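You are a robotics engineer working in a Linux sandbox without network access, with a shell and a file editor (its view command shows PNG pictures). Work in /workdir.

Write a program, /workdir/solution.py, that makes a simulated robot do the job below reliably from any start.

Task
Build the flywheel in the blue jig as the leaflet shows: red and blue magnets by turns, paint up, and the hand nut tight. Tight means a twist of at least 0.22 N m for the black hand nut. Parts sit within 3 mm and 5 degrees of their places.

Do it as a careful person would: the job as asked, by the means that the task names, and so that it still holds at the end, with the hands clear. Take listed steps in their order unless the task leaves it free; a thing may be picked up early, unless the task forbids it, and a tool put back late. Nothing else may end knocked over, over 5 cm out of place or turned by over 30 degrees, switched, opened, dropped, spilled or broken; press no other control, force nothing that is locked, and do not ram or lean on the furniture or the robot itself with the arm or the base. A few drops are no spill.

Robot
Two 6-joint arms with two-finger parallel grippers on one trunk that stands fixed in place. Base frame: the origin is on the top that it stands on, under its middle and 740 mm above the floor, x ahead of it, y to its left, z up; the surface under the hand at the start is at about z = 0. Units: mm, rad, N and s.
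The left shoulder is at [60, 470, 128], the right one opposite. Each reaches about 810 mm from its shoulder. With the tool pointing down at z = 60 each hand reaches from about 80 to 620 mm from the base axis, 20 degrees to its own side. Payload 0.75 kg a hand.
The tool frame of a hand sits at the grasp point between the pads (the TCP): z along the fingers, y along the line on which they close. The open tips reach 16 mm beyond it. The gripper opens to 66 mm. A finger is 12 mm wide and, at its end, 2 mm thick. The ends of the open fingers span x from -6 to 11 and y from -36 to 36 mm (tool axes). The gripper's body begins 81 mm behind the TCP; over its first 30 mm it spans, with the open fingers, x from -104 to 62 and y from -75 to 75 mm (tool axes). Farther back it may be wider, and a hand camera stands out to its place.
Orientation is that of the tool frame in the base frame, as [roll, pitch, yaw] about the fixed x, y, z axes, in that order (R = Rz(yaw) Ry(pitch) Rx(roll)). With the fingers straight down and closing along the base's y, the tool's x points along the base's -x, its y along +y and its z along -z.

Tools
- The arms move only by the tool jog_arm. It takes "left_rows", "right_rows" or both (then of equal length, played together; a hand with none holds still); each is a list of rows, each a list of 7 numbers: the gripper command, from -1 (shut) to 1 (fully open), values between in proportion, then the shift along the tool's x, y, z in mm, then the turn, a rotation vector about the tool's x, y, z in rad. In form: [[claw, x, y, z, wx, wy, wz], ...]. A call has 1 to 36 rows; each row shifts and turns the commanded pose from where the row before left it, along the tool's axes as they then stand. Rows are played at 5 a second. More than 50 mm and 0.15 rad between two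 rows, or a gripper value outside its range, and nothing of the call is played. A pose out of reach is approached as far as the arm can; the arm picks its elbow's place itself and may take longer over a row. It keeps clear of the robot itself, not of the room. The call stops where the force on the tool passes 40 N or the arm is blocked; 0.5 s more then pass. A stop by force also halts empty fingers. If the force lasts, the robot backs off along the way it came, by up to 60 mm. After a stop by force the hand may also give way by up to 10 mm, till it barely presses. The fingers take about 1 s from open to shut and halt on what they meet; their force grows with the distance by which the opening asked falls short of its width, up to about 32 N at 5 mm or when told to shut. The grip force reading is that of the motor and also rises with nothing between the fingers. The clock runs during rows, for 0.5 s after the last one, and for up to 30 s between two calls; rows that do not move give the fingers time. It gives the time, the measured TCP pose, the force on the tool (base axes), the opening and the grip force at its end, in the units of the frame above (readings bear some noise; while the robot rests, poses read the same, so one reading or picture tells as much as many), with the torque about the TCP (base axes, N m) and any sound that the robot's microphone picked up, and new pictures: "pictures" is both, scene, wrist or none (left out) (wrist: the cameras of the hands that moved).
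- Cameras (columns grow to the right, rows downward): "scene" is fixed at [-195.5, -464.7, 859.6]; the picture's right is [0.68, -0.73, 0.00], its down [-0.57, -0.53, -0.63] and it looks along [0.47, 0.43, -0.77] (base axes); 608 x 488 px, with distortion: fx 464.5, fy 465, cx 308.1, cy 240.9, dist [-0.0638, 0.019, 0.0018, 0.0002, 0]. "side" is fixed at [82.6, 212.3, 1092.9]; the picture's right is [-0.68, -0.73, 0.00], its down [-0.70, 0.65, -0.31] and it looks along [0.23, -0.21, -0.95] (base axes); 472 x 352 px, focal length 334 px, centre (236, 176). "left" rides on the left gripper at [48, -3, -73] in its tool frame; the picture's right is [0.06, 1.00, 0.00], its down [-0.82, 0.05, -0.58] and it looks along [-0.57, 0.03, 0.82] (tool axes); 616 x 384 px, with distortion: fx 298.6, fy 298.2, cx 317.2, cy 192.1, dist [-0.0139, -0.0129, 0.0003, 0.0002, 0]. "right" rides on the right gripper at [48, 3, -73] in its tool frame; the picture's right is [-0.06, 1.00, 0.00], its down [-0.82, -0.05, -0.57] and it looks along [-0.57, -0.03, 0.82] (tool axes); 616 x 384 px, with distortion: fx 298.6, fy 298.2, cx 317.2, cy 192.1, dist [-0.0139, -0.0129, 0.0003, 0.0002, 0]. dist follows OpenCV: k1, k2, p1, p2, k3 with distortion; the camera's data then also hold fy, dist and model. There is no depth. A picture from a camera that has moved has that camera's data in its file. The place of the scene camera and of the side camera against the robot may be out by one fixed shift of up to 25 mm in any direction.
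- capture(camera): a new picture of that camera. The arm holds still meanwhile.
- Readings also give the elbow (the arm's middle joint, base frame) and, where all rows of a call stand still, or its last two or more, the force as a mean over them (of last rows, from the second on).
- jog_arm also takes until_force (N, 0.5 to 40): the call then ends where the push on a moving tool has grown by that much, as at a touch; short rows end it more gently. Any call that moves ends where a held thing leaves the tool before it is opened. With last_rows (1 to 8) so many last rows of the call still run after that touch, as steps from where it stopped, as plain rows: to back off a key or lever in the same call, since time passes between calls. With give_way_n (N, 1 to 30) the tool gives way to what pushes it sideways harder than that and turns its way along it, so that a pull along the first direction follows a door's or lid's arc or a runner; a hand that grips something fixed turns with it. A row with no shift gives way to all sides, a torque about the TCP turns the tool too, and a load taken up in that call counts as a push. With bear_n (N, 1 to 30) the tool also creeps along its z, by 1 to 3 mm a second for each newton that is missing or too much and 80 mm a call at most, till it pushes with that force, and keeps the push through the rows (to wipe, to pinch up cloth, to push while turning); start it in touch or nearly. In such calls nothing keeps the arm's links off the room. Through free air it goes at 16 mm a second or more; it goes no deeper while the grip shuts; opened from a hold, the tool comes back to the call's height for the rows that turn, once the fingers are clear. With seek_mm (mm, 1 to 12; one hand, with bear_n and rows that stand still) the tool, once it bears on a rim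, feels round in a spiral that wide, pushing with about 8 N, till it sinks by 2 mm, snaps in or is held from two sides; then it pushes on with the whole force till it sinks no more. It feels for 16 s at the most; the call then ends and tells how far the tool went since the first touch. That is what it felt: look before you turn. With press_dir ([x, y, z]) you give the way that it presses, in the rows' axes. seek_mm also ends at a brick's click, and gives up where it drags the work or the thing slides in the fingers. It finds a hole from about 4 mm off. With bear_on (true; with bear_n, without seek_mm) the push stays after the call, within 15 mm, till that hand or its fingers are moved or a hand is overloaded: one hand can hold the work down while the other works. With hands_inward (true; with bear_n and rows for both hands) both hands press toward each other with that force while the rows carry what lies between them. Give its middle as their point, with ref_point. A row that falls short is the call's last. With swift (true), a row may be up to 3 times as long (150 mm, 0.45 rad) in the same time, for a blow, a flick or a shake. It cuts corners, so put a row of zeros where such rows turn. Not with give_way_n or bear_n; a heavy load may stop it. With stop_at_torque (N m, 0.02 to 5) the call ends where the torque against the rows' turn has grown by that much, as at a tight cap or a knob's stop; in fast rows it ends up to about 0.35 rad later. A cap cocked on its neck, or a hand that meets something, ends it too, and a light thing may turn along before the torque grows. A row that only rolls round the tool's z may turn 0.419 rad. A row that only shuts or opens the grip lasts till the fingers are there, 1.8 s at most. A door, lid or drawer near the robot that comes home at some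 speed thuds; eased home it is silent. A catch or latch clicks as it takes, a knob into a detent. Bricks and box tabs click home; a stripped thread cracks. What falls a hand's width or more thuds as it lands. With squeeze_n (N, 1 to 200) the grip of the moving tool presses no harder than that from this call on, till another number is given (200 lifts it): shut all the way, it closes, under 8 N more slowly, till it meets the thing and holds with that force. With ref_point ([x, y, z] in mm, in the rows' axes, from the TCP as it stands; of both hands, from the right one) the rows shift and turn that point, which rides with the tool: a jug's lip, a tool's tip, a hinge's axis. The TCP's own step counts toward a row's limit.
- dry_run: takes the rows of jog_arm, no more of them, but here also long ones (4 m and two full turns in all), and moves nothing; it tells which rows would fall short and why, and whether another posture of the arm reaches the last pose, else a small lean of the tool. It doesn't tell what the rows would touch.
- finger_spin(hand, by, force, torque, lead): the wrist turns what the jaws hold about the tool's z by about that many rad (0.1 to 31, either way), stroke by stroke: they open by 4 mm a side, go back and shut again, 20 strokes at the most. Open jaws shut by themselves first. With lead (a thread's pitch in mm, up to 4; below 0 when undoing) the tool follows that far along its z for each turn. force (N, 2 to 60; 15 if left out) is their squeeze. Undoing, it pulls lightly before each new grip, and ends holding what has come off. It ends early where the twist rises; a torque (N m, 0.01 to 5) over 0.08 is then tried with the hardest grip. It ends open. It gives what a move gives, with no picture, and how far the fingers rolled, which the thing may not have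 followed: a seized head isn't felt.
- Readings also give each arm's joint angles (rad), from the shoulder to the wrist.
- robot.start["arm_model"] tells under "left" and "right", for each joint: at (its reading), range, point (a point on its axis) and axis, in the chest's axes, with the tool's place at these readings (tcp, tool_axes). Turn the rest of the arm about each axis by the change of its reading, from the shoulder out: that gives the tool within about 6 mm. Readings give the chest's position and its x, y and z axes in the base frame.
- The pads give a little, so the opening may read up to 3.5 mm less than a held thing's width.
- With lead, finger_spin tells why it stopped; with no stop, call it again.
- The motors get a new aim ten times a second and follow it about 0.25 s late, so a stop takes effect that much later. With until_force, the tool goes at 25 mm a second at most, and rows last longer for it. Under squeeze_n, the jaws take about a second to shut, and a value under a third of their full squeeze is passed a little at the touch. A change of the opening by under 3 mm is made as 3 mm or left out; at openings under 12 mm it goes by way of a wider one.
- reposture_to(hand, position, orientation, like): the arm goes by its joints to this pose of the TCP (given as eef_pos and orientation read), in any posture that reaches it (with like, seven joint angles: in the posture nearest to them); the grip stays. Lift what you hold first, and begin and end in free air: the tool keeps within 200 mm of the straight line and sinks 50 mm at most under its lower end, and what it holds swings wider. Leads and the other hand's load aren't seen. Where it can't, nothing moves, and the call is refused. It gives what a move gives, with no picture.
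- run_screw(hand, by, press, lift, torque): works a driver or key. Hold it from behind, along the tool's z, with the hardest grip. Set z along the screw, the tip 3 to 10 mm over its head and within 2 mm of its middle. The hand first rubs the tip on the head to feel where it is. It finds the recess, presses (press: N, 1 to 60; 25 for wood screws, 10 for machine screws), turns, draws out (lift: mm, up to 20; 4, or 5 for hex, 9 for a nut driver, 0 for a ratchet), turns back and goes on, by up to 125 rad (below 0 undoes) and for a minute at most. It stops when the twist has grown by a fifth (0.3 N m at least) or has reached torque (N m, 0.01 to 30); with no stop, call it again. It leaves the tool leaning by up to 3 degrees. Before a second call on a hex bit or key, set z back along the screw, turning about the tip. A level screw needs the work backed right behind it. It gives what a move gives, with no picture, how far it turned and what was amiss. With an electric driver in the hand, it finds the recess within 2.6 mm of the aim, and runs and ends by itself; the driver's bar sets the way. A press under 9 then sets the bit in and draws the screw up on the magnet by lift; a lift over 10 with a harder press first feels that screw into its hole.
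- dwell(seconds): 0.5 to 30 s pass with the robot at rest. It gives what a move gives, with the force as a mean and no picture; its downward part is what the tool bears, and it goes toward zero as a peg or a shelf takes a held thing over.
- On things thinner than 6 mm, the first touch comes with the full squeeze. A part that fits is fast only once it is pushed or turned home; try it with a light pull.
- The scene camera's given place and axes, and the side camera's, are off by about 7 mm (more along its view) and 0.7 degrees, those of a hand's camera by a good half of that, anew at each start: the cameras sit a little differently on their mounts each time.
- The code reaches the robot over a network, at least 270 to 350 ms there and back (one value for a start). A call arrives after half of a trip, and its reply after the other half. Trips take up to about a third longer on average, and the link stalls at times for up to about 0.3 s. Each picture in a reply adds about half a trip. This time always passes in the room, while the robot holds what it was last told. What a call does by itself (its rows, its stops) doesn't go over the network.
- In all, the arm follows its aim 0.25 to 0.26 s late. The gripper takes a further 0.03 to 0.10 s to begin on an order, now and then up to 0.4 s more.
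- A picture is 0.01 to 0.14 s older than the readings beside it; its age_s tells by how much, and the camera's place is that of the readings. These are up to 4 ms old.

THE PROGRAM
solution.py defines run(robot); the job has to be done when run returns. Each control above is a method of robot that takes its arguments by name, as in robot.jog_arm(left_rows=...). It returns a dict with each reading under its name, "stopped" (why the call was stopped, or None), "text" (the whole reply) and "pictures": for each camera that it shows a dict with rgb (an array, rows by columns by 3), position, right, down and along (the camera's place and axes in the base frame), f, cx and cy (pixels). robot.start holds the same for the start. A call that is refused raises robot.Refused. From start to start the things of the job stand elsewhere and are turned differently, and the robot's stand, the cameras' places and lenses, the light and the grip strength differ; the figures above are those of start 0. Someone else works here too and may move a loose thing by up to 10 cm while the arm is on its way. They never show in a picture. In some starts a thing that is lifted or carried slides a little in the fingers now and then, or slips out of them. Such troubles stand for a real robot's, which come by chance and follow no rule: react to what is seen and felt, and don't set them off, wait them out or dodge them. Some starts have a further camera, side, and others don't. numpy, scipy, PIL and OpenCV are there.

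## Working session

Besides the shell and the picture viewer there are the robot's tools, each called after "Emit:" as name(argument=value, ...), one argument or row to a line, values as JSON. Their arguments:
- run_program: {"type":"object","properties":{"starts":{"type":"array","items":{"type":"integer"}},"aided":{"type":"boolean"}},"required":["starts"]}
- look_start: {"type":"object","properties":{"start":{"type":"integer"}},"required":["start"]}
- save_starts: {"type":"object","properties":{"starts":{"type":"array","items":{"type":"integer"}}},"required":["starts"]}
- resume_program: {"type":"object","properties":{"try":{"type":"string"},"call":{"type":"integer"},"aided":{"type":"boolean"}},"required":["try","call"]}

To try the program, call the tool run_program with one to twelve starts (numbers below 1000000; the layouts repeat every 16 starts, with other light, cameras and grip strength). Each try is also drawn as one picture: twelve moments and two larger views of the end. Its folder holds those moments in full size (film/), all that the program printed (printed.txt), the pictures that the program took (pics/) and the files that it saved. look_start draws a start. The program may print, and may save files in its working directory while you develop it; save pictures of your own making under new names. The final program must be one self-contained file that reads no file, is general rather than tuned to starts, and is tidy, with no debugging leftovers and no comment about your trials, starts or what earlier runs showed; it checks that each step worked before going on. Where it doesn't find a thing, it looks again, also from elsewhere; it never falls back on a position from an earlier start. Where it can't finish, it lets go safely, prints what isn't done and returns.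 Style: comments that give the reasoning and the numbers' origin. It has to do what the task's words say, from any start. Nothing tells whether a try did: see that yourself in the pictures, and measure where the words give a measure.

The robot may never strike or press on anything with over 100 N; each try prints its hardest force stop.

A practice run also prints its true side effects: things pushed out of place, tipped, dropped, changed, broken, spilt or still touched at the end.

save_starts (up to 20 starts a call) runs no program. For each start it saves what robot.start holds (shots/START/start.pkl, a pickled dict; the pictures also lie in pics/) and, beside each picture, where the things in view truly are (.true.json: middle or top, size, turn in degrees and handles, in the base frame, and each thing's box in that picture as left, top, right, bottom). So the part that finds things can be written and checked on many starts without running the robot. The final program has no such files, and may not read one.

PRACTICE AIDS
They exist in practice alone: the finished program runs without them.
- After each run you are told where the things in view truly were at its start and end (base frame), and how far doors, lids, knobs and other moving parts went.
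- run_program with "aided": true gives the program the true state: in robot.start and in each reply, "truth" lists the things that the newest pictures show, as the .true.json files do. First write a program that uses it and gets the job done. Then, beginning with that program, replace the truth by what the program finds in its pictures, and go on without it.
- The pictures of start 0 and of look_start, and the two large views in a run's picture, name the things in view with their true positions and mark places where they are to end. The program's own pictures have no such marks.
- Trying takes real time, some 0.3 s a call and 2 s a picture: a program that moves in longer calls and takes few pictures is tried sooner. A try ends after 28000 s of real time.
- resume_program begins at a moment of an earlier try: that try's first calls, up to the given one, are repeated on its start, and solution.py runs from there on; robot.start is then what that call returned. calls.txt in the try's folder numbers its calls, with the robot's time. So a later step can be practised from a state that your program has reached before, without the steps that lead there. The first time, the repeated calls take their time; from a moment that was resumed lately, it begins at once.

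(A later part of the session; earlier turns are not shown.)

```bash
cd /workdir; wc -l src/*; cat build.py
```

```text
   194 src/a_geometry.py
   282 src/b_shapes.py
   292 src/c_vision.py
   127 src/d_calibration.py
   235 src/e_arms.py
   122 src/f_parts.py
   220 src/g_bench.py
   245 src/h_planner.py
   517 src/i_job.py
  2234 total
"""python3 build.py [final] [name=count ...] [resume=RUN:CALL]"""
import glob,sys,re
src=''.join(open(f).read() for f in sorted(glob.glob('/workdir/src/[a-z]_*.py')))
L=src.splitlines(True)
if 'final' in sys.argv:
    src=''.join(l.replace('  #FINAL','') for l in L if not l.rstrip().endswith('#DEV'))
else:
    src=''.join(l for l in L if not l.rstrip().endswith('#FINAL'))
    opt=dict(a.split('=') for a in sys.argv[1:] if '=' in a);res=opt.pop('resume',None);extra=opt.pop('extra',None)
    lim={k.replace('_',' '):int(v) for k,v in opt.items()}
    src+='\n\nDEV_LIMITS=%r\n'%lim+open('/workdir/dev/hooks.py').read()
    if extra: src+='\n'+open('/workdir/dev/'+extra).read()
    if res:
        import base64,zlib
        run,call=res.split(':');f=glob.glob(f'/workdir/runs/{run}*/ck/{int(call):04d}.pkl')[0]
        src+='\n_D["resume"]=%r\n'%base64.b64encode(zlib.compress(open(f,'rb').read())).decode()
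compile(src,'solution.py','exec')
open('/workdir/solution.py','w').write(src);print(len(src.splitlines()),'lines')
```

```bash
cd /workdir; cat src/a_geometry.py src/b_shapes.py
```

```text
"""Builds the flywheel in the blue jig.

The arms are soft and their readings are degrees off, while the parts fit with
under half a millimetre of play. So everything is measured with the hand
cameras, by fitting edge models of the parts, and the same fits calibrate the
arms as the work goes on. Each part is found, looked at, gripped, measured in
the fingers, set in, and checked in its seat before the next is begun.

Units are mm and rad. A pose is a 4 x 4 matrix; most functions take stacks.
"""
from copy import copy
from dataclasses import dataclass
from functools import cached_property

import cv2
import numpy as np
from scipy.linalg import block_diag
from scipy.spatial.transform import Rotation

DEG = np.pi / 180
UP = np.array([0., 0., 1.])


# ---------------------------------------------------------------- geometry

def rot(axis, angle):
    """Turn about the x (0), y (1) or z (2) axis."""
    angle = np.asarray(angle, float)
    M = np.tile(np.eye(4), angle.shape + (1, 1))
    i, j = (axis + 1) % 3, (axis + 2) % 3
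    M[..., i, i] = M[..., j, j] = np.cos(angle)
    M[..., j, i] = np.sin(angle)
    M[..., i, j] = -M[..., j, i]
    return M


def shift(x=0., y=0., z=0.):
    p = np.stack(np.broadcast_arrays(x, y, z), -1)
    M = np.tile(np.eye(4), p.shape[:-1] + (1, 1))
    M[..., :3, 3] = p
    return M


def inverse(M):
    out = M.copy()
    out[..., :3, :3] = M[..., :3, :3].swapaxes(-1, -2)
    out[..., :3, 3:] = -out[..., :3, :3] @ M[..., :3, 3:]
    return out


def apply(M, points):
    """Points (3 or n x 3) carried by a pose or by each of a stack of poses."""
    points = np.asarray(points, float)
    if points.ndim == 1:
        return M[..., :3, :3] @ points + M[..., :3, 3]
    return points @ M[..., :3, :3].swapaxes(-1, -2) + M[..., None, :3, 3]


def norm(v):
    return np.linalg.norm(v, axis=-1)


def unit(v):
    return v / (norm(v)[..., None] + 1e-12)


def nudged(M, d, about=(0, 0, 0)):
    """M shifted by d[:3] and turned by d[3:], in outer axes, about its own point `about`."""
    out = np.eye(4)
    out[:3, :3] = Rotation.from_rotvec(d[3:]).as_matrix() @ M[:3, :3]
    out[:3, 3] = apply(M, about) + d[:3] - out[:3, :3] @ about
    return out


def difference(A, B, about=(0, 0, 0)):
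    """The nudge that takes A to B."""
    turn = Rotation.from_matrix(B[..., :3, :3] @ A[..., :3, :3].swapaxes(-1, -2))
    return np.concatenate([apply(B, about) - apply(A, about), turn.as_rotvec()], -1)


def tilt(M):
    return np.arccos(np.clip(M[..., 2, 2], -1, 1))


def heading(M):
    """Turn about the vertical of a pose that is roughly upright."""
    return np.arctan2(M[..., 1, 0] - M[..., 0, 1], M[..., 0, 0] + M[..., 1, 1])


def wrapped(angle, period=2 * np.pi):
    return (angle + period / 2) % period - period / 2


def spread(across, along, lean, turn):
    """Standard deviations of a pose: across and along z (mm), lean and turn about z (degrees)."""
    return np.array([across, across, along, lean * DEG, lean * DEG, turn * DEG], float)


def grid(*axes):
    return np.stack(np.meshgrid(*axes, indexing="ij"), -1).reshape(-1, len(axes))


def downward(yaw, pitch):
    """Tool turned fingers down; with yaw 0 its camera looks ahead, and pitch lifts the tips ahead."""
    return rot(2, yaw) @ rot(1, np.pi - np.asarray(pitch))


# -------------------------------------------------------------- kinematics
# Link lengths and joint ranges are those of robot.start["arm_model"].

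SIDE = {"left": 1, "right": -1}
SHOULDER = {hand: np.array([60., 470. * side, 128.]) for hand, side in SIDE.items()}
AXES = (2, 1, 1, 2, 1, 2)
LINKS = shift(*np.array([[0, 0, 0], [0, 0, 0], [59.55, 0, 300], [0, 0, 200], [0, 0, 100], [0, 0, 200]]).T)
UPPER_ARM, ELBOW_OFFSET = np.hypot(59.55, 300), np.arctan2(59.55, 300)
FOREARM, HAND_LENGTH = 300., 200.
# The wrist's pitch is kept positive and off its singularity, so that there is one posture per pose.
JOINT_LOW = np.array([-3.054, -1.815, ELBOW_OFFSET + .1, -1.9, .15, -3.054])
JOINT_HIGH = np.array([3.054, 1.222, 3.107, 1.9, 2.199, 3.054])


def joint_frames(hand, q):
    """The frame of each joint, from the shoulder out. The last is the tool's."""
    M, frames = shift(*SHOULDER[hand]), []
    for j in range(6):
        M = M @ LINKS[j] @ rot(AXES[j], q[..., j])
        frames.append(M)
    return np.stack(frames, -3)


def forward(hand, q):
    return joint_frames(hand, q)[..., 5, :, :]


def two_links(r, z):
    """Shoulder and elbow angles, elbow up, for a wrist r out and z up from the shoulder."""
    bend = np.arccos(np.clip((r * r + z * z - UPPER_ARM ** 2 - FOREARM ** 2) / (2 * UPPER_ARM * FOREARM), -1, 1))
    lead = np.arctan2(FOREARM * np.sin(bend), UPPER_ARM + FOREARM * np.cos(bend))
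    return np.arctan2(r, z) - lead - ELBOW_OFFSET, bend + ELBOW_OFFSET


def solve_joints(hand, M):
    wrist = M[..., :3, 3] - HAND_LENGTH * M[..., :3, 2] - SHOULDER[hand]
    q1 = np.arctan2(wrist[..., 1], wrist[..., 0])
    q2, q3 = two_links(norm(wrist[..., :2]), wrist[..., 2])
    W = rot(1, -q2 - q3) @ rot(2, -q1) @ M
    return np.stack([q1, q2, q3, np.arctan2(W[..., 1, 2], W[..., 0, 2]), tilt(W),
                     np.arctan2(W[..., 2, 1], -W[..., 2, 0])], -1)


def joint_margin(q):
    """How far the joints are from their limits; negative where the pose is out of reach."""
    return np.minimum(q - JOINT_LOW, JOINT_HIGH - q).min(-1)


def to_polar(q):
    """Joints as wrist bearing, radius and height plus three hand angles. Moves that are
    straight in these keep the hand upright and in reach, and never wind the wrist."""
    upper, fore = q[..., 1] + ELBOW_OFFSET, q[..., 1] + q[..., 2]
    return np.stack([q[..., 0], UPPER_ARM * np.sin(upper) + FOREARM * np.sin(fore),
                     UPPER_ARM * np.cos(upper) + FOREARM * np.cos(fore),
                     q[..., 3], fore + q[..., 4], q[..., 5]], -1)


def from_polar(c):
    q2, q3 = two_links(c[..., 1], c[..., 2])
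    return np.stack([c[..., 0], q2, q3, c[..., 3], c[..., 4] - q2 - q3, c[..., 5]], -1)


# Rough masses (kg) of such an arm's links, each with its joint and its middle in that joint's frame.
MASSES = ((1, (30, 0, 206), .8), (2, (0, 0, 105), .32), (3, (0, 0, 50), .41),
          (4, (0, 0, 40), .11), (5, (-15, 0, -115), .75))


def joint_axes(frames):
    return np.stack([frames[..., j, :3, AXES[j]] for j in range(6)], -2)


def jacobian(hand, q):
    """The tool's nudge for a turn of each joint."""
    frames = joint_frames(hand, q)
    axes = joint_axes(frames)
    return np.c_[np.cross(axes, frames[5, :3, 3] - frames[:, :3, 3]), axes].T


def weight_torques(hand, q, masses=MASSES):
    """What the arm's own weight, or a load, puts on each joint, in N m. Sag and friction grow with it."""
    frames = joint_frames(hand, q)
    axes, torques = joint_axes(frames), np.zeros(q.shape)
    for link, middle, mass in masses:
        lever = apply(frames[..., link, :, :], middle)[..., None, :] - frames[..., :3, 3]
        turning = lever[..., 0] * axes[..., 1] - lever[..., 1] * axes[..., 0]
        torques += 9.81e-3 * mass * turning * (np.arange(6) <= link)
    return torques


# ------------------------------------------------------------------ shapes
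# All sizes were measured by fitting these models to close-ups from several sides.
# A part's origin is the middle of its underside, as it sits in the flywheel.

ANY_RADIUS = (0, 0, -1e4, 1e4)


def tube(r0, r1, z0, z1, x=0., y=0., cuts=()):
    """A solid is up to six planes (normal, offset) and a ring (middle, inner and outer radius)."""
    return [(0, 0, -1, -z0), (0, 0, 1, z1), *cuts], (x, y, r0 or -1e4, r1)


def block(x0, x1, y0, y1, z0, z1, place=np.eye(4)):
    normals = np.vstack([-np.eye(3), np.eye(3)]) @ place[:3, :3].T
    return np.c_[normals, np.array([-x0, -y0, -z0, x1, y1, z1]) + normals @ place[:3, 3]], ANY_RADIUS


def arc(r, z, x=0., y=0., span=(0, 2 * np.pi), step=3.):
    """Edges are rows of a point and the edge's direction there."""
    n = max(3, round(r * (span[1] - span[0]) / step))
    a = span[0] + (span[1] - span[0]) * (np.arange(n) + .5) / n
    return np.c_[x + r * np.cos(a), y + r * np.sin(a), np.full(n, z), -np.sin(a), np.cos(a), np.zeros(n)]


def line(a, b, step=3.):
    a, b = np.array(a, float), np.array(b, float)
    n = max(2, round(norm(b - a) / step))
    return np.c_[a + np.outer((np.arange(n) + .5) / n, b - a), np.tile(unit(b - a), (n, 1))]


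def rectangle(x0, x1, y0, y1, z, step=4.):
    corners = [(x0, y0, z), (x1, y0, z), (x1, y1, z), (x0, y1, z)]
    return np.vstack([line(corners[i - 1], corners[i], step) for i in range(4)])


def carried(M, edges):
    return np.c_[apply(M, edges[:, :3]), edges[:, 3:] @ M[:3, :3].T]


def repeated(edges, n, first=0.):
    return np.vstack([carried(rot(2, first + 2 * np.pi * k / n), edges) for k in range(n)])


class Shape:
    """Solids (for hiding and for collisions), sharp edges, and spots of known colour on the surface. The
    outlines of barrels (r, z0, z1) depend on the eye; so do those of brims (r, z), where a barrel tapers off."""

    def __init__(self, solids, edges=(), barrels=(), spots=None, brims=()):
        self.planes = np.tile([0, 0, 1, 1e4], (len(solids), 6, 1))
        for planes, (given, _) in zip(self.planes, solids):
            planes[:len(given)] = np.array(given) / norm(np.array(given)[:, :3])[:, None]
        self.rings = np.array([ring for _, ring in solids], float)
        self.edges = np.vstack([np.zeros((0, 6)), *edges])
        self.barrels, self.brims = barrels, brims
        self.spots = {colour: np.array(points, float)[:, :3] for colour, points in (spots or {}).items()}
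        points = self.edges[:, :3] if len(self.edges) else np.zeros((1, 3))
        self.corners, self.middle = points, (points.min(0) + points.max(0)) / 2
        self.radius = norm(points - self.middle).max() if len(self.edges) else np.inf

    @cached_property
    def bound(self):
        """The radius of a ball about the middle that holds all of it."""
        return max(self.radius, norm(self.corners - self.middle).max())

    @cached_property
    def filled(self):
        """The same without its bores."""
        shape = copy(self)
        shape.rings = np.c_[self.rings[:, :2], np.full(len(self.rings), -1e4), self.rings[:, 3]]
        return shape

    def marked(self, edges):
        """The same with these edges alone."""
        shape = copy(self)
        shape.edges, shape.barrels, shape.spots = edges, (), {}
        return shape

    def outline(self, eye):
        edges = [self.edges]
        for r, z0, z1 in self.barrels:
            half = np.arccos(min(r / (norm(eye[:2]) + 1e-9), 1))
            if half > .3:
                side = line((r, 0, z0), (r, 0, z1), max(1.2, r / 12))
                edges += [carried(rot(2, np.arctan2(eye[1], eye[0]) + a), side) for a in (-half, half)]
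        if norm(eye[:2]) < .7 * eye[2]:
            edges += [arc(r, z, step=1) for r, z in self.brims]
        return np.vstack(edges)

    def distance(self, points):
        """Lower bound on the distance to the shape; negative inside it."""
        flat = points.reshape(-1, 3)
        best = np.full(len(flat), np.inf)
        for planes, (x, y, r0, r1) in zip(self.planes, self.rings):
            d = (planes[:, :3] @ flat.T - planes[:, 3:]).max(0)
            r = np.hypot(flat[:, 0] - x, flat[:, 1] - y)
            best = np.minimum(best, np.maximum(d, np.maximum(r - r1, r0 - r)))
        return best.reshape(points.shape[:-1])

    def hides(self, points, eye, skin=.12):
        """Whether the shape, less a skin so that it spares its own edges, lies between point and eye."""
        rays = eye - points
        room = self.planes[..., 3:] - skin - self.planes[..., :3] @ points.T
        rate = self.planes[..., :3] @ rays.T + 1e-9
        t = room / rate
        enter = np.maximum(np.where(rate < 0, t, 0).max(1), 0)
        leave = np.minimum(np.where(rate > 0, t, 1).min(1), 1)
        start = points[:, :2] - self.rings[:, None, :2]
        a, b, c = (rays[:, :2] ** 2).sum(-1) + 1e-9, (start * rays[:, :2]).sum(-1), (start ** 2).sum(-1)
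        first, last, least = (np.sqrt(abs(a * t * t + 2 * b * t + c))
                              for t in (enter, leave, np.clip(-b / a, enter, leave)))
        return ((enter < leave) & (least < self.rings[:, 3:] - skin)
                & (np.maximum(first, last) > self.rings[:, 2:3] + skin)).any(0)


def rivet_holes(r, z):
    return repeated(arc(r, z, 27, step=1.8), 6, 30 * DEG)


PLATE_TOP, DISC_TOP, SHAFT_TOP, STUD_TOP = 14., 30., 57., 85.
JIG = Shape(
    [block(-80, 80, -80, 80, 0, PLATE_TOP), tube(0, 59.1, 0, DISC_TOP), tube(0, 12.8, 0, DISC_TOP + 3),
     tube(0, 8.5, 0, SHAFT_TOP - 2), tube(0, 4, 0, STUD_TOP), block(-11.2, 0, -2, 2, 0, DISC_TOP + 21)],
    [rectangle(-79.9, 79.9, -79.9, 79.9, PLATE_TOP, 6), arc(59.1, DISC_TOP, step=4), rivet_holes(3.8, DISC_TOP)],
    spots={"blue": np.vstack([rectangle(-72, 72, -72, 72, PLATE_TOP, 24), repeated(arc(78, PLATE_TOP, span=(.6, 1), step=10), 4)])})
JIG.corners = np.vstack([JIG.corners, grid([-80, 80], [-80, 80], [0]), (0, 0, STUD_TOP)])

PIN_HOLES = repeated(arc(2.45, 4, 39.2, step=1), 2)
CUP = Shape(
    [tube(52.2, 55.5, 0, 32), tube(53.6, 55, 0, 34), tube(13.4, 55.5, 0, 4)],
    [arc(55.3, 33.3, step=5), arc(55.3, .5, step=6), arc(13.4, 4), rivet_holes(3.4, 4), PIN_HOLES],
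    [(55.5, 3, 31)], {"brass": np.vstack([arc(20, 4, step=12), arc(46, 4, step=20), arc(55.5, 17, step=20)])})

KEYWAY = np.vstack([line((-8.8, y, 24), (-11.7, y, 24), .7) for y in (-2.4, 2.4)] + [line((-11.7, -2.2, 24), (-11.7, 2.2, 24), .7)])
HUB = Shape(
    [tube(8.83, 36, 0, 5), tube(8.83, 15.45, 0, 24)],
    [arc(36.2, 5, step=4), arc(36.2, 0, step=5), rivet_holes(3.3, 5), arc(15.45, 24),
     arc(8.83, 24, span=(-2.85, 2.85), step=2), KEYWAY],
    [(15.45, 8, 23)], {"grey": np.vstack([arc(33, 5, step=14), arc(13.5, 24, step=10)])})

RIVET = Shape(
    [tube(0, 5.5, 17, 21.3), tube(0, 4.8, 17, 22), tube(0, 3, 4, 17), tube(0, 1.7, 0, 17)],
    [arc(4.8, 22, step=1.3), arc(5.5, 17, step=1.5), arc(1.7, 0, step=2)],
    [(5.5, 17.3, 21), (3, 4, 17)], brims=[(3, 4)])

# The cage's ribs have a roof each, whose ridge is level with the rim. One solid makes two opposite ribs.
RIB = np.vstack([line((45.5, 0, 26), (51.4, 0, 26), 2)] + [line((51.4, s, 21.5), (51.4, y, z), step)
                                                          for s in (-2.4, 2.4) for y, z, step in ((s, 3, 4), (0, 26, 2))])
RIB_FACES = np.array([(0, s, rise, top) for s in (-1, 1) for rise, top in ((0, 2.4), (.53, 13.8))])
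CAGE = Shape(
    [tube(42.6, 44.6, 0, 25), tube(43, 44, 0, 26), tube(42.6, 51.4, 0, 1.2)]
    + [tube(43, 51.4, 0, 26, cuts=RIB_FACES @ rot(2, (22.5 + 45 * k) * DEG)) for k in range(4)],
    [arc(51.4, 1.2, step=5), arc(44.1, 26, step=4), arc(42.9, 26, step=4), arc(42.6, 0, step=5), repeated(RIB, 8, 22.5 * DEG)],
    spots={"green": np.vstack([arc(42.6, 13, step=16), arc(43.6, 26, step=16), repeated(arc(44.6, 13, span=(-.2, .2)), 8),
                               repeated(line((47, 0, 26), (50, 0, 26)), 8, 22.5 * DEG)])})

# A magnet is an arc of the ring that the eight make; its origin is the arc's middle and x points outward.
POCKET_RADIUS, MAGNET_ANGLE = 48.4, 18.55 * DEG


def magnet_shape(colour):
    a, x = MAGNET_ANGLE, -POCKET_RADIUS
    inner, outer = POCKET_RADIUS - 3, POCKET_RADIUS + 3
    edges = [arc(r, z, x, span=(-a, a), step=2.5) for r in (inner, outer) for z in (0, 11, 24)]
    spots = {colour: [arc(POCKET_RADIUS, 24, x, span=(-.9 * a, .9 * a), step=4)], "black": []}
    for name, z in ((colour, 20), (colour, 15), ("black", 7), ("black", 3)):
        spots[name] += [arc(r, z, x, span=(-.9 * a, .9 * a), step=6) for r in (inner, outer)]
    spots["black"].append(arc(POCKET_RADIUS, 0, x, span=(-.9 * a, .9 * a), step=4))
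    for end in (-a, a):
        face = [line((inner, 0, z), (outer, 0, z), 2) for z in (0, 11, 24)]
        face += [line((r, 0, 0), (r, 0, 24), 2.5) for r in (inner, outer)]
        edges.append(carried(shift(x) @ rot(2, end), np.vstack(face)))
    ends = [(-np.sin(a), s * np.cos(a), 0, POCKET_RADIUS * np.sin(a)) for s in (-1, 1)]
    return Shape([tube(inner, outer, 0, 24, x, cuts=ends)], edges, spots={c: np.vstack(p) for c, p in spots.items()})


LINER = Shape(
    [tube(40, 42, 0, 15), tube(40.4, 47.5, 14.5, 16)],
    [arc(47.5, 15.6, step=4), arc(40.4, 16, step=4), arc(40, 0, step=5), arc(41.6, 0, step=5)], [(42, 3, 13)])

BAR_END = np.arcsin(12 / 50.5)
BAR = Shape(
    [tube(4.4, 50.5, 0, 12, cuts=[(0, -1, 0, 12), (0, 1, 0, 12)])],
    [arc(4.4, z, step=1.5) for z in (0, 12)]
    + [repeated(np.vstack([line((-49, 12, z), (49, 12, z), 4), arc(50.5, z, span=(-BAR_END, BAR_END), step=2)]), 2)
       for z in (0, 12)],
    spots={"orange": np.vstack([rectangle(-45, 45, -8, 8, z, 12) for z in (0, 12)] + [rectangle(-49, 49, -12, 12, 6, 12)])})

# The nut's knob is a disc with six lobes, the first along x, over a brass boss.
NUT_RADIUS = 18.3
NUT = Shape(
    [tube(4.3, 15, 8, 22), tube(4, 8.5, 0, 9)]
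    + [block(10, NUT_RADIUS - .3, -4, 4, 8, 22, rot(2, 60 * k * DEG)) for k in range(6)],
    [arc(4.3, 22, step=2), arc(8.5, 0)]
    + [repeated(arc(NUT_RADIUS, z, span=(-13 * DEG, 13 * DEG), step=1.8), 6) for z in (8, 22)]
    + [repeated(arc(6.55, z, 21.55, span=(130 * DEG, 230 * DEG), step=2), 6, 30 * DEG) for z in (8, 22)],
    spots={"black": np.vstack([arc(8, 22, step=8), arc(13, 22, step=8), arc(13, 8, step=8),
                               repeated(line((NUT_RADIUS, 0, 11), (NUT_RADIUS, 0, 19), 4), 6)])})


def rack_shape(half_x, half_y, openings):
    """A tray with a flange at each end that is screwed down in its corners."""
    ends, top = half_x + 17.7, RACK_TOP
    shape = Shape([block(-half_x, half_x, -half_y, half_y, 0, top), block(-ends, ends, -half_y, half_y, 0, FLANGE_TOP)],
                  [rectangle(-half_x, half_x, -half_y, half_y, top, 6), rectangle(-ends, ends, -half_y, half_y, FLANGE_TOP, 8),
                   *openings])
    shape.screws = np.c_[grid([9.5 - ends, ends - 9.5], [9 - half_y, half_y - 9]), np.full(4, FLANGE_TOP + 1)]
    return shape


RACK_TOP, FLANGE_TOP = 14., 5.
SLOTS, SOCKETS = grid([-63, -21, 21, 63], [-28, 28]), grid([-40, 0, 40], [-18, 18])
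MAGNET_RACK = rack_shape(75, 52, [rectangle(x - 4.5, x + 4.5, y - 17.1, y + 17.1, RACK_TOP, 5) for x, y in SLOTS])
RIVET_RACK = rack_shape(52.1, 30, [arc(3.2, RACK_TOP, x, y, step=1.8) for x, y in SOCKETS])


def leaflet_shape(lean=30 * DEG, half=210., height=310.):
    """The board on its wedge; the origin is the middle of its foot, x points away from the reader.
    Its marks are the frame, the panels' lines and the dark blue jigs in the last two panels."""
    board = rot(1, lean)

    def strokes(*corners):
        return carried(board, np.vstack([line((0, *a), (0, *b), 7) for a, b in zip(corners, corners[1:])]))

    edges = [strokes((half, 185), (half, 0), (-half, 0), (-half, 185)), strokes((-5.4, 36), (-68.7, 13.4), (-96.5, 60)),
             strokes((-118, 11.4), (-186.7, 11.4), (-186.7, 80), (-118, 80), (-118, 11.4))]
    edges += [strokes((y, 7), (y, 181)) for y in (-101, 0, 101)] + [strokes((-202, z), (202, z)) for z in (94, 181)]
    blue = np.vstack([grid([0], [-124, -181], [18, 31, 60, 74]), [(0, -20, 37), (0, -64, 22), (0, -78, 41), (0, -88, 57)]])
    wedge = [(0, 0, -1, 0), (0, 0, 1, height * np.cos(lean)), (1, 0, 0, 190), (0, 1, 0, half), (0, -1, 0, half),
             (-np.cos(lean), 0, np.sin(lean), 0)]
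    shape = Shape([(wedge, ANY_RADIUS)], edges, spots={"blue": apply(board, blue)})
    shape.corners = np.vstack([apply(board, grid([0], [-half, half], [0, height])), grid([190], [-half, half], [0])])
    return shape


LEAFLET = leaflet_shape()

# Fingers, in the tool frame: where the pads end, and how the faces slope back from there.
TIP, PAD_NEAR, PAD_FAR, TIP_THICKNESS = 14.6, 9.1, -.9, 1.63
NEAR_SLOPE, FAR_SLOPE, OUTER_SLOPE, INNER_SLOPE = .197, .36, .457, .1
PAD_MIDDLE = (PAD_NEAR + PAD_FAR) / 2
FULL_OPENING = 66.


def finger_point(opening, side, near, outer, back):
    """A point `back` mm from the tip; `near` (the camera's side) and `outer` run from 0 to 1 across the blade."""
    x = near * (PAD_NEAR + NEAR_SLOPE * back) + (1 - near) * (PAD_FAR - FAR_SLOPE * back)
    y = outer * (TIP_THICKNESS + OUTER_SLOPE * back) + (1 - outer) * INNER_SLOPE * back
    return np.stack([x, side * (opening / 2 - .12 + y), TIP - back], -1)


def finger_shape(opening):
    solids, edges, y = [], [], opening / 2 - .12
    for s in (-1, 1):
        solids.append(([(0, 0, 1, TIP), (0, 0, -1, 66), (1, 0, NEAR_SLOPE, PAD_NEAR + NEAR_SLOPE * TIP),
                        (-1, 0, FAR_SLOPE, FAR_SLOPE * TIP - PAD_FAR), (0, -s, -INNER_SLOPE, -y - INNER_SLOPE * TIP),
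                        (0, s, OUTER_SLOPE, y + TIP_THICKNESS + OUTER_SLOPE * TIP)], ANY_RADIUS))
        solids.append(block(-40, 27.5, *sorted((s * (y + 5), s * (y + 60))), -66, -36))  # the finger's root
        edges += [line(finger_point(opening, s, 0, 0, 0), finger_point(opening, s, 1, 0, 0), 1),
                  line(finger_point(opening, s, 0, 0, 0), finger_point(opening, s, 0, 0, 45), 2),
                  line(finger_point(opening, s, 1, 1, 0), finger_point(opening, s, 1, 1, 35), 2)]
    return Shape(solids, edges)


def finger_hulls(opening):
    """Corners of convex bodies round what the camera sees of the fingers: a blade and a root each."""
    for side in (-1, 1):
        yield finger_point(opening, side, *grid([0, 1], [0, 1], [0, 66]).T)
        yield np.vstack([grid([-30, 27.5], side * (opening / 2 + np.array([8, 60])), [-55, -36]),
                         [finger_point(opening, side, near, 1, 28) for near in (0, 1)]])


def hand_points(opening):
    """Points all over the hand, for collisions. The body's size is that of the robot's description."""
    backs = [0, 2.5, 5, 8, 12, 16, 21, 27, 34, 42, 52, 66]
    blades = finger_point(opening, *grid([-1, 1], [0, .33, .67, 1], [0, 1], backs).T)
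    roots = grid([-40, -18, 5, 27.5], np.outer([-1, 1], opening / 2 + np.array([6, 24, 42])).ravel(), [-36, -58])
    body = grid(np.linspace(-104, 62, 8), np.linspace(-75, 75, 7), [-81, -115])
    housings = np.vstack([grid([-135, -80], [-25, 25], [-112, -150]), grid([35, 66], [-22, 22], [-62])])
    wrist = grid([-45, 0, 45], [-45, 0, 45], [-160, -200, -240])
    return np.vstack([blades, roots, body, housings, wrist])
```

```bash
cd /workdir; cat src/c_vision.py
```

```text
# ------------------------------------------------------------------ vision

DIRECTIONS = 8
# Hue (degrees: middle, half width), least saturation, and brightness (least, most) relative to the table.
COLOURS = {"red": (0, 11, .5, .15, 9), "orange": (22, 11, .6, .2, 9), "brass": (47, 14, .35, .2, 9),
           "green": (140, 30, .3, .12, 9), "blue": (218, 22, .27, .14, 9),
           "cream": (58, 25, .1, .6, 1.5), "black": (0, 360, -1, -1, .33), "grey": (0, 360, -1, .08, .72)}
# How far (px) from the model an edge is looked for, round by round.
FINE, COARSE = (2.5, 2, 1.5, 1.2, 1, .8, .8), (6, 5, 4, 3, 2.5, 2, 1.5, 1.2, 1, .8, .8)


def sample(image, uv):
    """The image's values at pixel positions of any shape, interpolated; 0 outside it."""
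    flat = uv.reshape(-1, 2).astype(np.float32)
    rows = np.vstack([flat, np.zeros((256 - len(flat) % 256, 2), np.float32)]).reshape(-1, 256, 2)
    values = cv2.remap(image, rows, None, cv2.INTER_LINEAR).reshape(rows.shape[0] * 256, -1)
    return values[:len(flat)].reshape(uv.shape[:-1] + image.shape[2:])


def step_up(value, at, width):
    return np.clip((value - at) / width + .5, 0, 1)


class Picture:
    """One picture with its lens, and what is worked out from it. `pose` is the camera's, and
    `free` marks the pixels that the fingers don't cover."""

    def __init__(self, data):
        self.rgb = data["rgb"]
        self.focal = np.array([data["f"], data.get("fy", data["f"])], float)
        self.centre = np.array([data["cx"], data["cy"]], float)
        self.lens = np.array(data.get("dist", np.zeros(5)), float)
        self.pose = shift(*data["position"])
        self.pose[:3, :3] = Rotation.from_matrix(np.array([data["right"], data["down"], data["along"]]).T).as_matrix()
        self.free = np.ones(self.rgb.shape[:2], np.uint8)
        self.maps = {}

    def forget(self):
        """Drops what is quickly worked out again, to save memory."""
        self.maps = {}
        for name in ("gradients", "hsv"):
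            self.__dict__.pop(name, None)

    def pixels(self, points):
        """Where points given in the camera's frame show."""
        x = points[..., :2] / np.maximum(points[..., 2:], 1)
        r2, k = np.minimum((x * x).sum(-1, keepdims=True), 2.5), self.lens
        x = x * (1 + k[0] * r2 + k[1] * r2 * r2) + 2 * x[..., :1] * x[..., 1:] * k[[2, 3]] + (r2 + 2 * x * x) * k[[3, 2]]
        return x * self.focal + self.centre

    def project(self, points):
        return self.pixels(apply(inverse(self.pose), points))

    def rays(self, uv):
        """Lines of sight in the camera's frame, scaled to depth 1."""
        x = ((np.asarray(uv, float) - self.centre) / self.focal).reshape(-1, 1, 2)
        x = cv2.undistortPoints(x, np.eye(3), self.lens).reshape(np.shape(uv))
        return np.concatenate([x, np.ones(x.shape[:-1] + (1,))], -1)

    def ground(self, uv, z):
        """Where the lines of sight through these pixels meet the height z."""
        rays = self.rays(uv) @ self.pose[:3, :3].T
        return self.pose[:3, 3] + rays * (z - self.pose[2, 3]) / np.minimum(rays[..., 2:], -1e-3)

    def inside(self, uv, border=3):
        return ((uv > border) & (uv < np.array(self.rgb.shape[1::-1]) - 1 - border)).all(-1)

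    def sees(self, points):
        uv = self.project(points)
        return self.inside(uv) & (sample(self.free, uv) > 0)

    def cover(self, corners, mask=None, grow=2):
        """Clears the mask (by default `free`) over the convex body with these corners, given in the camera's frame."""
        corners = corners[corners[:, 2] > 8]
        if len(corners) > 2:
            hull = cv2.convexHull(np.clip(self.pixels(corners), -5e3, 5e3).round().astype(np.int32))
            cv2.fillConvexPoly(self.free if mask is None else mask, hull, 0)
            cv2.polylines(self.free if mask is None else mask, [hull], True, 0, 2 * grow + 1)

    @cached_property
    def gradients(self):
        """Colour gradients (x, y) at a fine and a coarse scale. Shadows and stains are as steep
        at both, true edges only at the fine one."""
        image = self.rgb.astype(np.float32)
        blurred = [cv2.GaussianBlur(image, (0, 0), sigma) for sigma in (.6, 2.5)]
        return [[cv2.Sobel(b, -1, dx, 1 - dx, scale=1 / 8) for dx in (1, 0)] for b in blurred]

    @cached_property
    def faintest(self):
        """The gradient that counts as half an edge: a little over the grain of this camera."""
        grain = np.median(abs(self.gradients[0][0][::4, ::4] - self.gradients[1][0][::4, ::4]))
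        return max(.7, 2.2 * grain)

    @cached_property
    def edge_maps(self):
        """For each direction of the normal, how surely (0 to 255) a sharp edge runs within a pixel."""
        strengths = []
        x, y = np.meshgrid(np.arange(-3., 4), np.arange(-3., 4))
        mean = np.full((1, 3), 1 / 3)
        for a in np.arange(DIRECTIONS) * np.pi / DIRECTIONS:
            c, s = np.cos(a), np.sin(a)
            along = np.exp(-(x * c + y * s) ** 2 / .4 - (y * c - x * s) ** 2 / 4).astype(np.float32)
            fine, coarse = (cv2.addWeighted(gx, c, gy, s, 0) for gx, gy in self.gradients)
            fine = cv2.filter2D(fine, -1, along / along.sum())
            strengths.append([cv2.sqrt(cv2.transform(g * g, mean)) for g in (fine, coarse)])
        strongest = np.max([fine for fine, _ in strengths], 0) + 1e-3
        maps = []
        for fine, coarse in strengths:
            sharp = np.maximum(fine - coarse, 0) ** 2
            aligned = np.square(np.square(np.square(fine / strongest)))
            sure = 255 * aligned * sharp / (sharp + self.faintest ** 2)
            maps.append(cv2.GaussianBlur(cv2.dilate(sure, np.ones((3, 3))) * .6 + sure * .4, (0, 0), .6).astype(np.uint8))
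        return np.array(maps)

    @cached_property
    def hsv(self):
        """Hue, saturation and brightness, with the table (the common pale colour) taken as white."""
        some = self.rgb[::6, ::6][self.free[::6, ::6] > 0].astype(np.float32)
        level = some.max(1)
        pale = some[(some.min(1) > .7 * level) & (level >= np.median(level))]
        white = np.median(pale, 0) if len(pale) > 30 else np.full(3, 170)
        return cv2.cvtColor(cv2.blur(self.rgb, (3, 3)).astype(np.float32) / white.astype(np.float32), cv2.COLOR_RGB2HSV)

    def colour(self, name):
        """How surely (0 to 255) each pixel has that colour."""
        if name not in self.maps:
            middle, half, least, darkest, brightest = COLOURS[name]
            hue, saturation, value = cv2.split(self.hsv)
            sure = (step_up(-abs(wrapped(hue - middle, 360)), -half, 8) * step_up(saturation, least, .15)
                    * step_up(value, darkest, .08) * step_up(-value, -brightest, .15))
            if least < 0:  # the neutral tones; the colour of very dark pixels is mostly grain
                sure *= step_up(-saturation * value, -.13, .08)
            self.maps[name] = (255 * sure).astype(np.uint8)
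        return self.maps[name]


class Sighting:
    """A rigid group of shapes in one picture.

    `camera` is the camera's pose in the frame in which poses are given (the table's, or the tool's
    for a held part). `members` are (shape, pose in the group) and `screens` (shape, pose) are things
    that may hide them. For a held part the fingers are among the screens, as some of it is in front."""

    def __init__(self, picture, camera, members, screens=(), held=False):
        self.picture, self.to_camera, self.eye = picture, inverse(camera), camera[:3, 3]
        self.members = [(members, np.eye(4))] if isinstance(members, Shape) else members
        self.screens, self.held = screens, held
        self.middle = apply(self.members[0][1], self.members[0][0].middle)
        self.radius = self.members[0][0].radius

    def unhidden(self, pose, points):
        """Which of these points of the group show."""
        world = apply(pose, points)
        shown = np.ones(len(points), bool)
        for shape, place in [(s, pose @ p) for s, p in self.members] + list(self.screens):
            back = inverse(place)
            shown &= ~shape.hides(apply(back, world), apply(back, self.eye))
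        return shown

    def edges(self, pose):
        eye = apply(inverse(pose), self.eye)
        edges = np.vstack([carried(p, s.outline(apply(inverse(p), eye))) for s, p in self.members])
        end_on = abs((unit(eye - edges[:, :3]) * edges[:, 3:]).sum(1)) > .97
        return edges[self.unhidden(pose, edges[:, :3]) & ~end_on]

    def spots(self, pose):
        found = []
        for shape, place in self.members:
            for colour, points in shape.spots.items():
                points = apply(place, points)
                found.append((colour, points[self.unhidden(pose, points)]))
        return found

    def drawn(self, pose, edges):
        """Pixel positions and normals of edges."""
        M = self.to_camera @ pose
        uv = self.picture.pixels(apply(M, edges[:, :3]))
        along = unit(self.picture.pixels(apply(M, edges[:, :3] + .1 * edges[:, 3:])) - uv)
        return uv, along[:, ::-1] * (-1, 1)

    def usable(self, uv):
        return self.picture.inside(uv) & (self.held | (sample(self.picture.free, uv) > 0))

    def slide(self, pose, reach):
        """Slides the group's image by up to `reach` mm. Returns the best likeness (0 to 1) and the pose for it."""
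        picture, M = self.picture, self.to_camera @ pose
        middle = apply(M, self.middle)
        r = int(np.clip(reach * picture.focal[0] / max(middle[2], 30), 1, 90))
        stride = 1 + r // 24
        uv, normals = self.drawn(pose, self.edges(pose))
        bins = np.round(np.arctan2(normals[:, 1], normals[:, 0]) * DIRECTIONS / np.pi).astype(int) % DIRECTIONS
        edge_terms = [(picture.edge_maps[k], uv[bins == k]) for k in range(DIRECTIONS)]
        colour_terms = [(picture.colour(c), picture.pixels(apply(M, p))) for c, p in self.spots(pose)]
        likeness = self.mean_of(edge_terms, r, stride)
        if colour_terms:
            likeness = likeness * (.25 + .75 * self.mean_of(colour_terms, r, stride))
        row, column = np.unravel_index(likeness.argmax(), likeness.shape)
        ray = picture.rays(picture.pixels(middle) + stride * np.array([column, row]) - r)
        # A held part keeps its distance from the camera, a resting one its height.
        level = UP if self.held else self.to_camera[:3, 2]
        move = ray * (middle @ level) / (ray @ level + 1e-9) - middle
        return likeness.max(), shift(*self.to_camera[:3, :3].T @ move) @ pose

    def mean_of(self, terms, r, stride):
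        """For each shift, the mean of the maps under their points. A point that can't be seen counts
        as a little against, so that a mere corner that happens to fit doesn't win."""
        height, width = self.picture.free.shape
        steps = np.arange(-r, r + 1, stride)
        (total, seen), count = np.zeros((2, len(steps), len(steps))), 0
        for image, uv in terms:
            count += len(uv)
            if len(uv):
                u, v = (np.clip(uv[:, i], -999, 1999).round().astype(int)[:, None] + steps for i in (0, 1))
                ok = ((v >= 2) & (v < height - 2))[:, :, None] & ((u >= 2) & (u < width - 2))[:, None, :]
                index = np.clip(v, 0, height - 1)[:, :, None] * width + np.clip(u, 0, width - 1)[:, None, :]
                if not self.held:
                    ok &= self.picture.free.take(index) > 0
                total += (image.take(index) * ok).sum(0) / 255
                seen += ok.sum(0)
        return total / (.75 * seen + .25 * count + 1)

    def search(self, poses, reach, keep=1):
        """The likeliest of the poses, each slid into place, as (likeness, pose), best first.
        The look of a thing changes as it slides, so the better ones are drawn anew and slid again."""
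        found = sorted((self.slide(pose, reach) for pose in poses), key=lambda f: -f[0])
        if reach > 4:
            found = sorted((self.slide(pose, 3) for _, pose in found[:max(keep, 8)]), key=lambda f: -f[0])
        return found[:keep]

    def match(self, uv, normals, tolerance):
        """For each model point, the way along its normal to the likeliest edge, and its weight (0 to 1)."""
        steps = np.arange(-1, 1.01, 1 / round(5 * max(tolerance, 1))) * 2.5 * max(tolerance, 1)
        at = uv[:, None] + normals[:, None] * steps[:, None]
        along = normals[:, None, ::-1] * (-1.2, 1.2)

        def slope(gradient, points):
            return sample(gradient[0], points) * normals[:, None, :1] + sample(gradient[1], points) * normals[:, None, 1:]

        fine = norm(sum(slope(self.picture.gradients[0], at + k * along) for k in (-1, 0, 1))) / 3 ** 1.5
        coarse = norm(slope(self.picture.gradients[1], at)) / 3 ** .5
        before, peak, after = fine[:, :-2], fine[:, 1:-1], fine[:, 2:]
        between = np.clip(.5 * (before - after) / np.minimum(before - 2 * peak + after, -1e-6), -1, 1)
        offsets = steps[1:-1] + between * (steps[1] - steps[0])
        sharp = np.maximum(peak - coarse[:, 1:-1], 0) ** 2
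        weights = ((peak >= before) & (peak > after)) * np.exp(-.5 * (offsets / tolerance) ** 2)
        weights *= sharp / (sharp + (1.5 * self.picture.faintest) ** 2)
        best = np.arange(len(uv)), weights.argmax(1)
        return offsets[best], weights[best]

    def refine(self, pose, sigma, prior=None, tolerances=FINE):
        """Fits the edges, starting at `pose`, while `sigma` holds the group near `prior`."""
        prior = pose if prior is None else prior
        fit, edges = Fit(pose), None
        for i, tolerance in enumerate(tolerances):
            if i % 3 == 0:
                edges = self.edges(pose)
                shown = len(edges)
                edges = edges[self.usable(self.drawn(pose, edges)[0])]
            if len(edges) < 8:
                return Fit(pose)
            uv, normals = self.drawn(pose, edges)
            offsets, weights = self.match(uv, normals, tolerance)
            points = apply(pose, edges[:, :3])
            moved = self.picture.pixels(apply(self.to_camera, points + .01 * np.eye(3)[:, None]))
            by_shift = ((moved - uv) * normals).sum(-1).T / .01
            J = np.c_[by_shift, np.cross(points - apply(pose, self.middle), by_shift)]
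            # Neighbouring points share their errors, so each counts as good to no better than the tolerance.
            weighted = J.T * weights / tolerance ** 2
            information, pull = weighted @ J, weighted @ offsets
            step = np.linalg.solve(information + np.diag(sigma ** -2.),
                                   pull + difference(pose, prior, self.middle) / sigma ** 2)
            pose = nudged(pose, step, self.middle)
            fit = Fit(pose, weights.mean(), len(edges) / shown, information, pull - information @ step)
        return fit

    def best(self, poses, reach, sigma, keep=3):
        """The fit that the picture supports best, from the likeliest of these poses."""
        fits = [self.refine(pose, sigma, tolerances=COARSE[3:]) for _, pose in self.search(poses, reach, keep)]
        fit = max(fits, key=lambda f: f.support)
        fit.likeness = self.slide(fit.pose, .1)[0]
        return fit


class Fit:
    """A fitted pose; the share of the edges in view that were found (`support`), and the share of the
    edges that were in view (`seen`). `information` and `pull` keep what the picture alone says."""

    def __init__(self, pose, support=0., seen=0., information=None, pull=None):
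        self.pose, self.support, self.seen = pose, support, seen
        self.information, self.pull, self.likeness = information, pull, 0.
```

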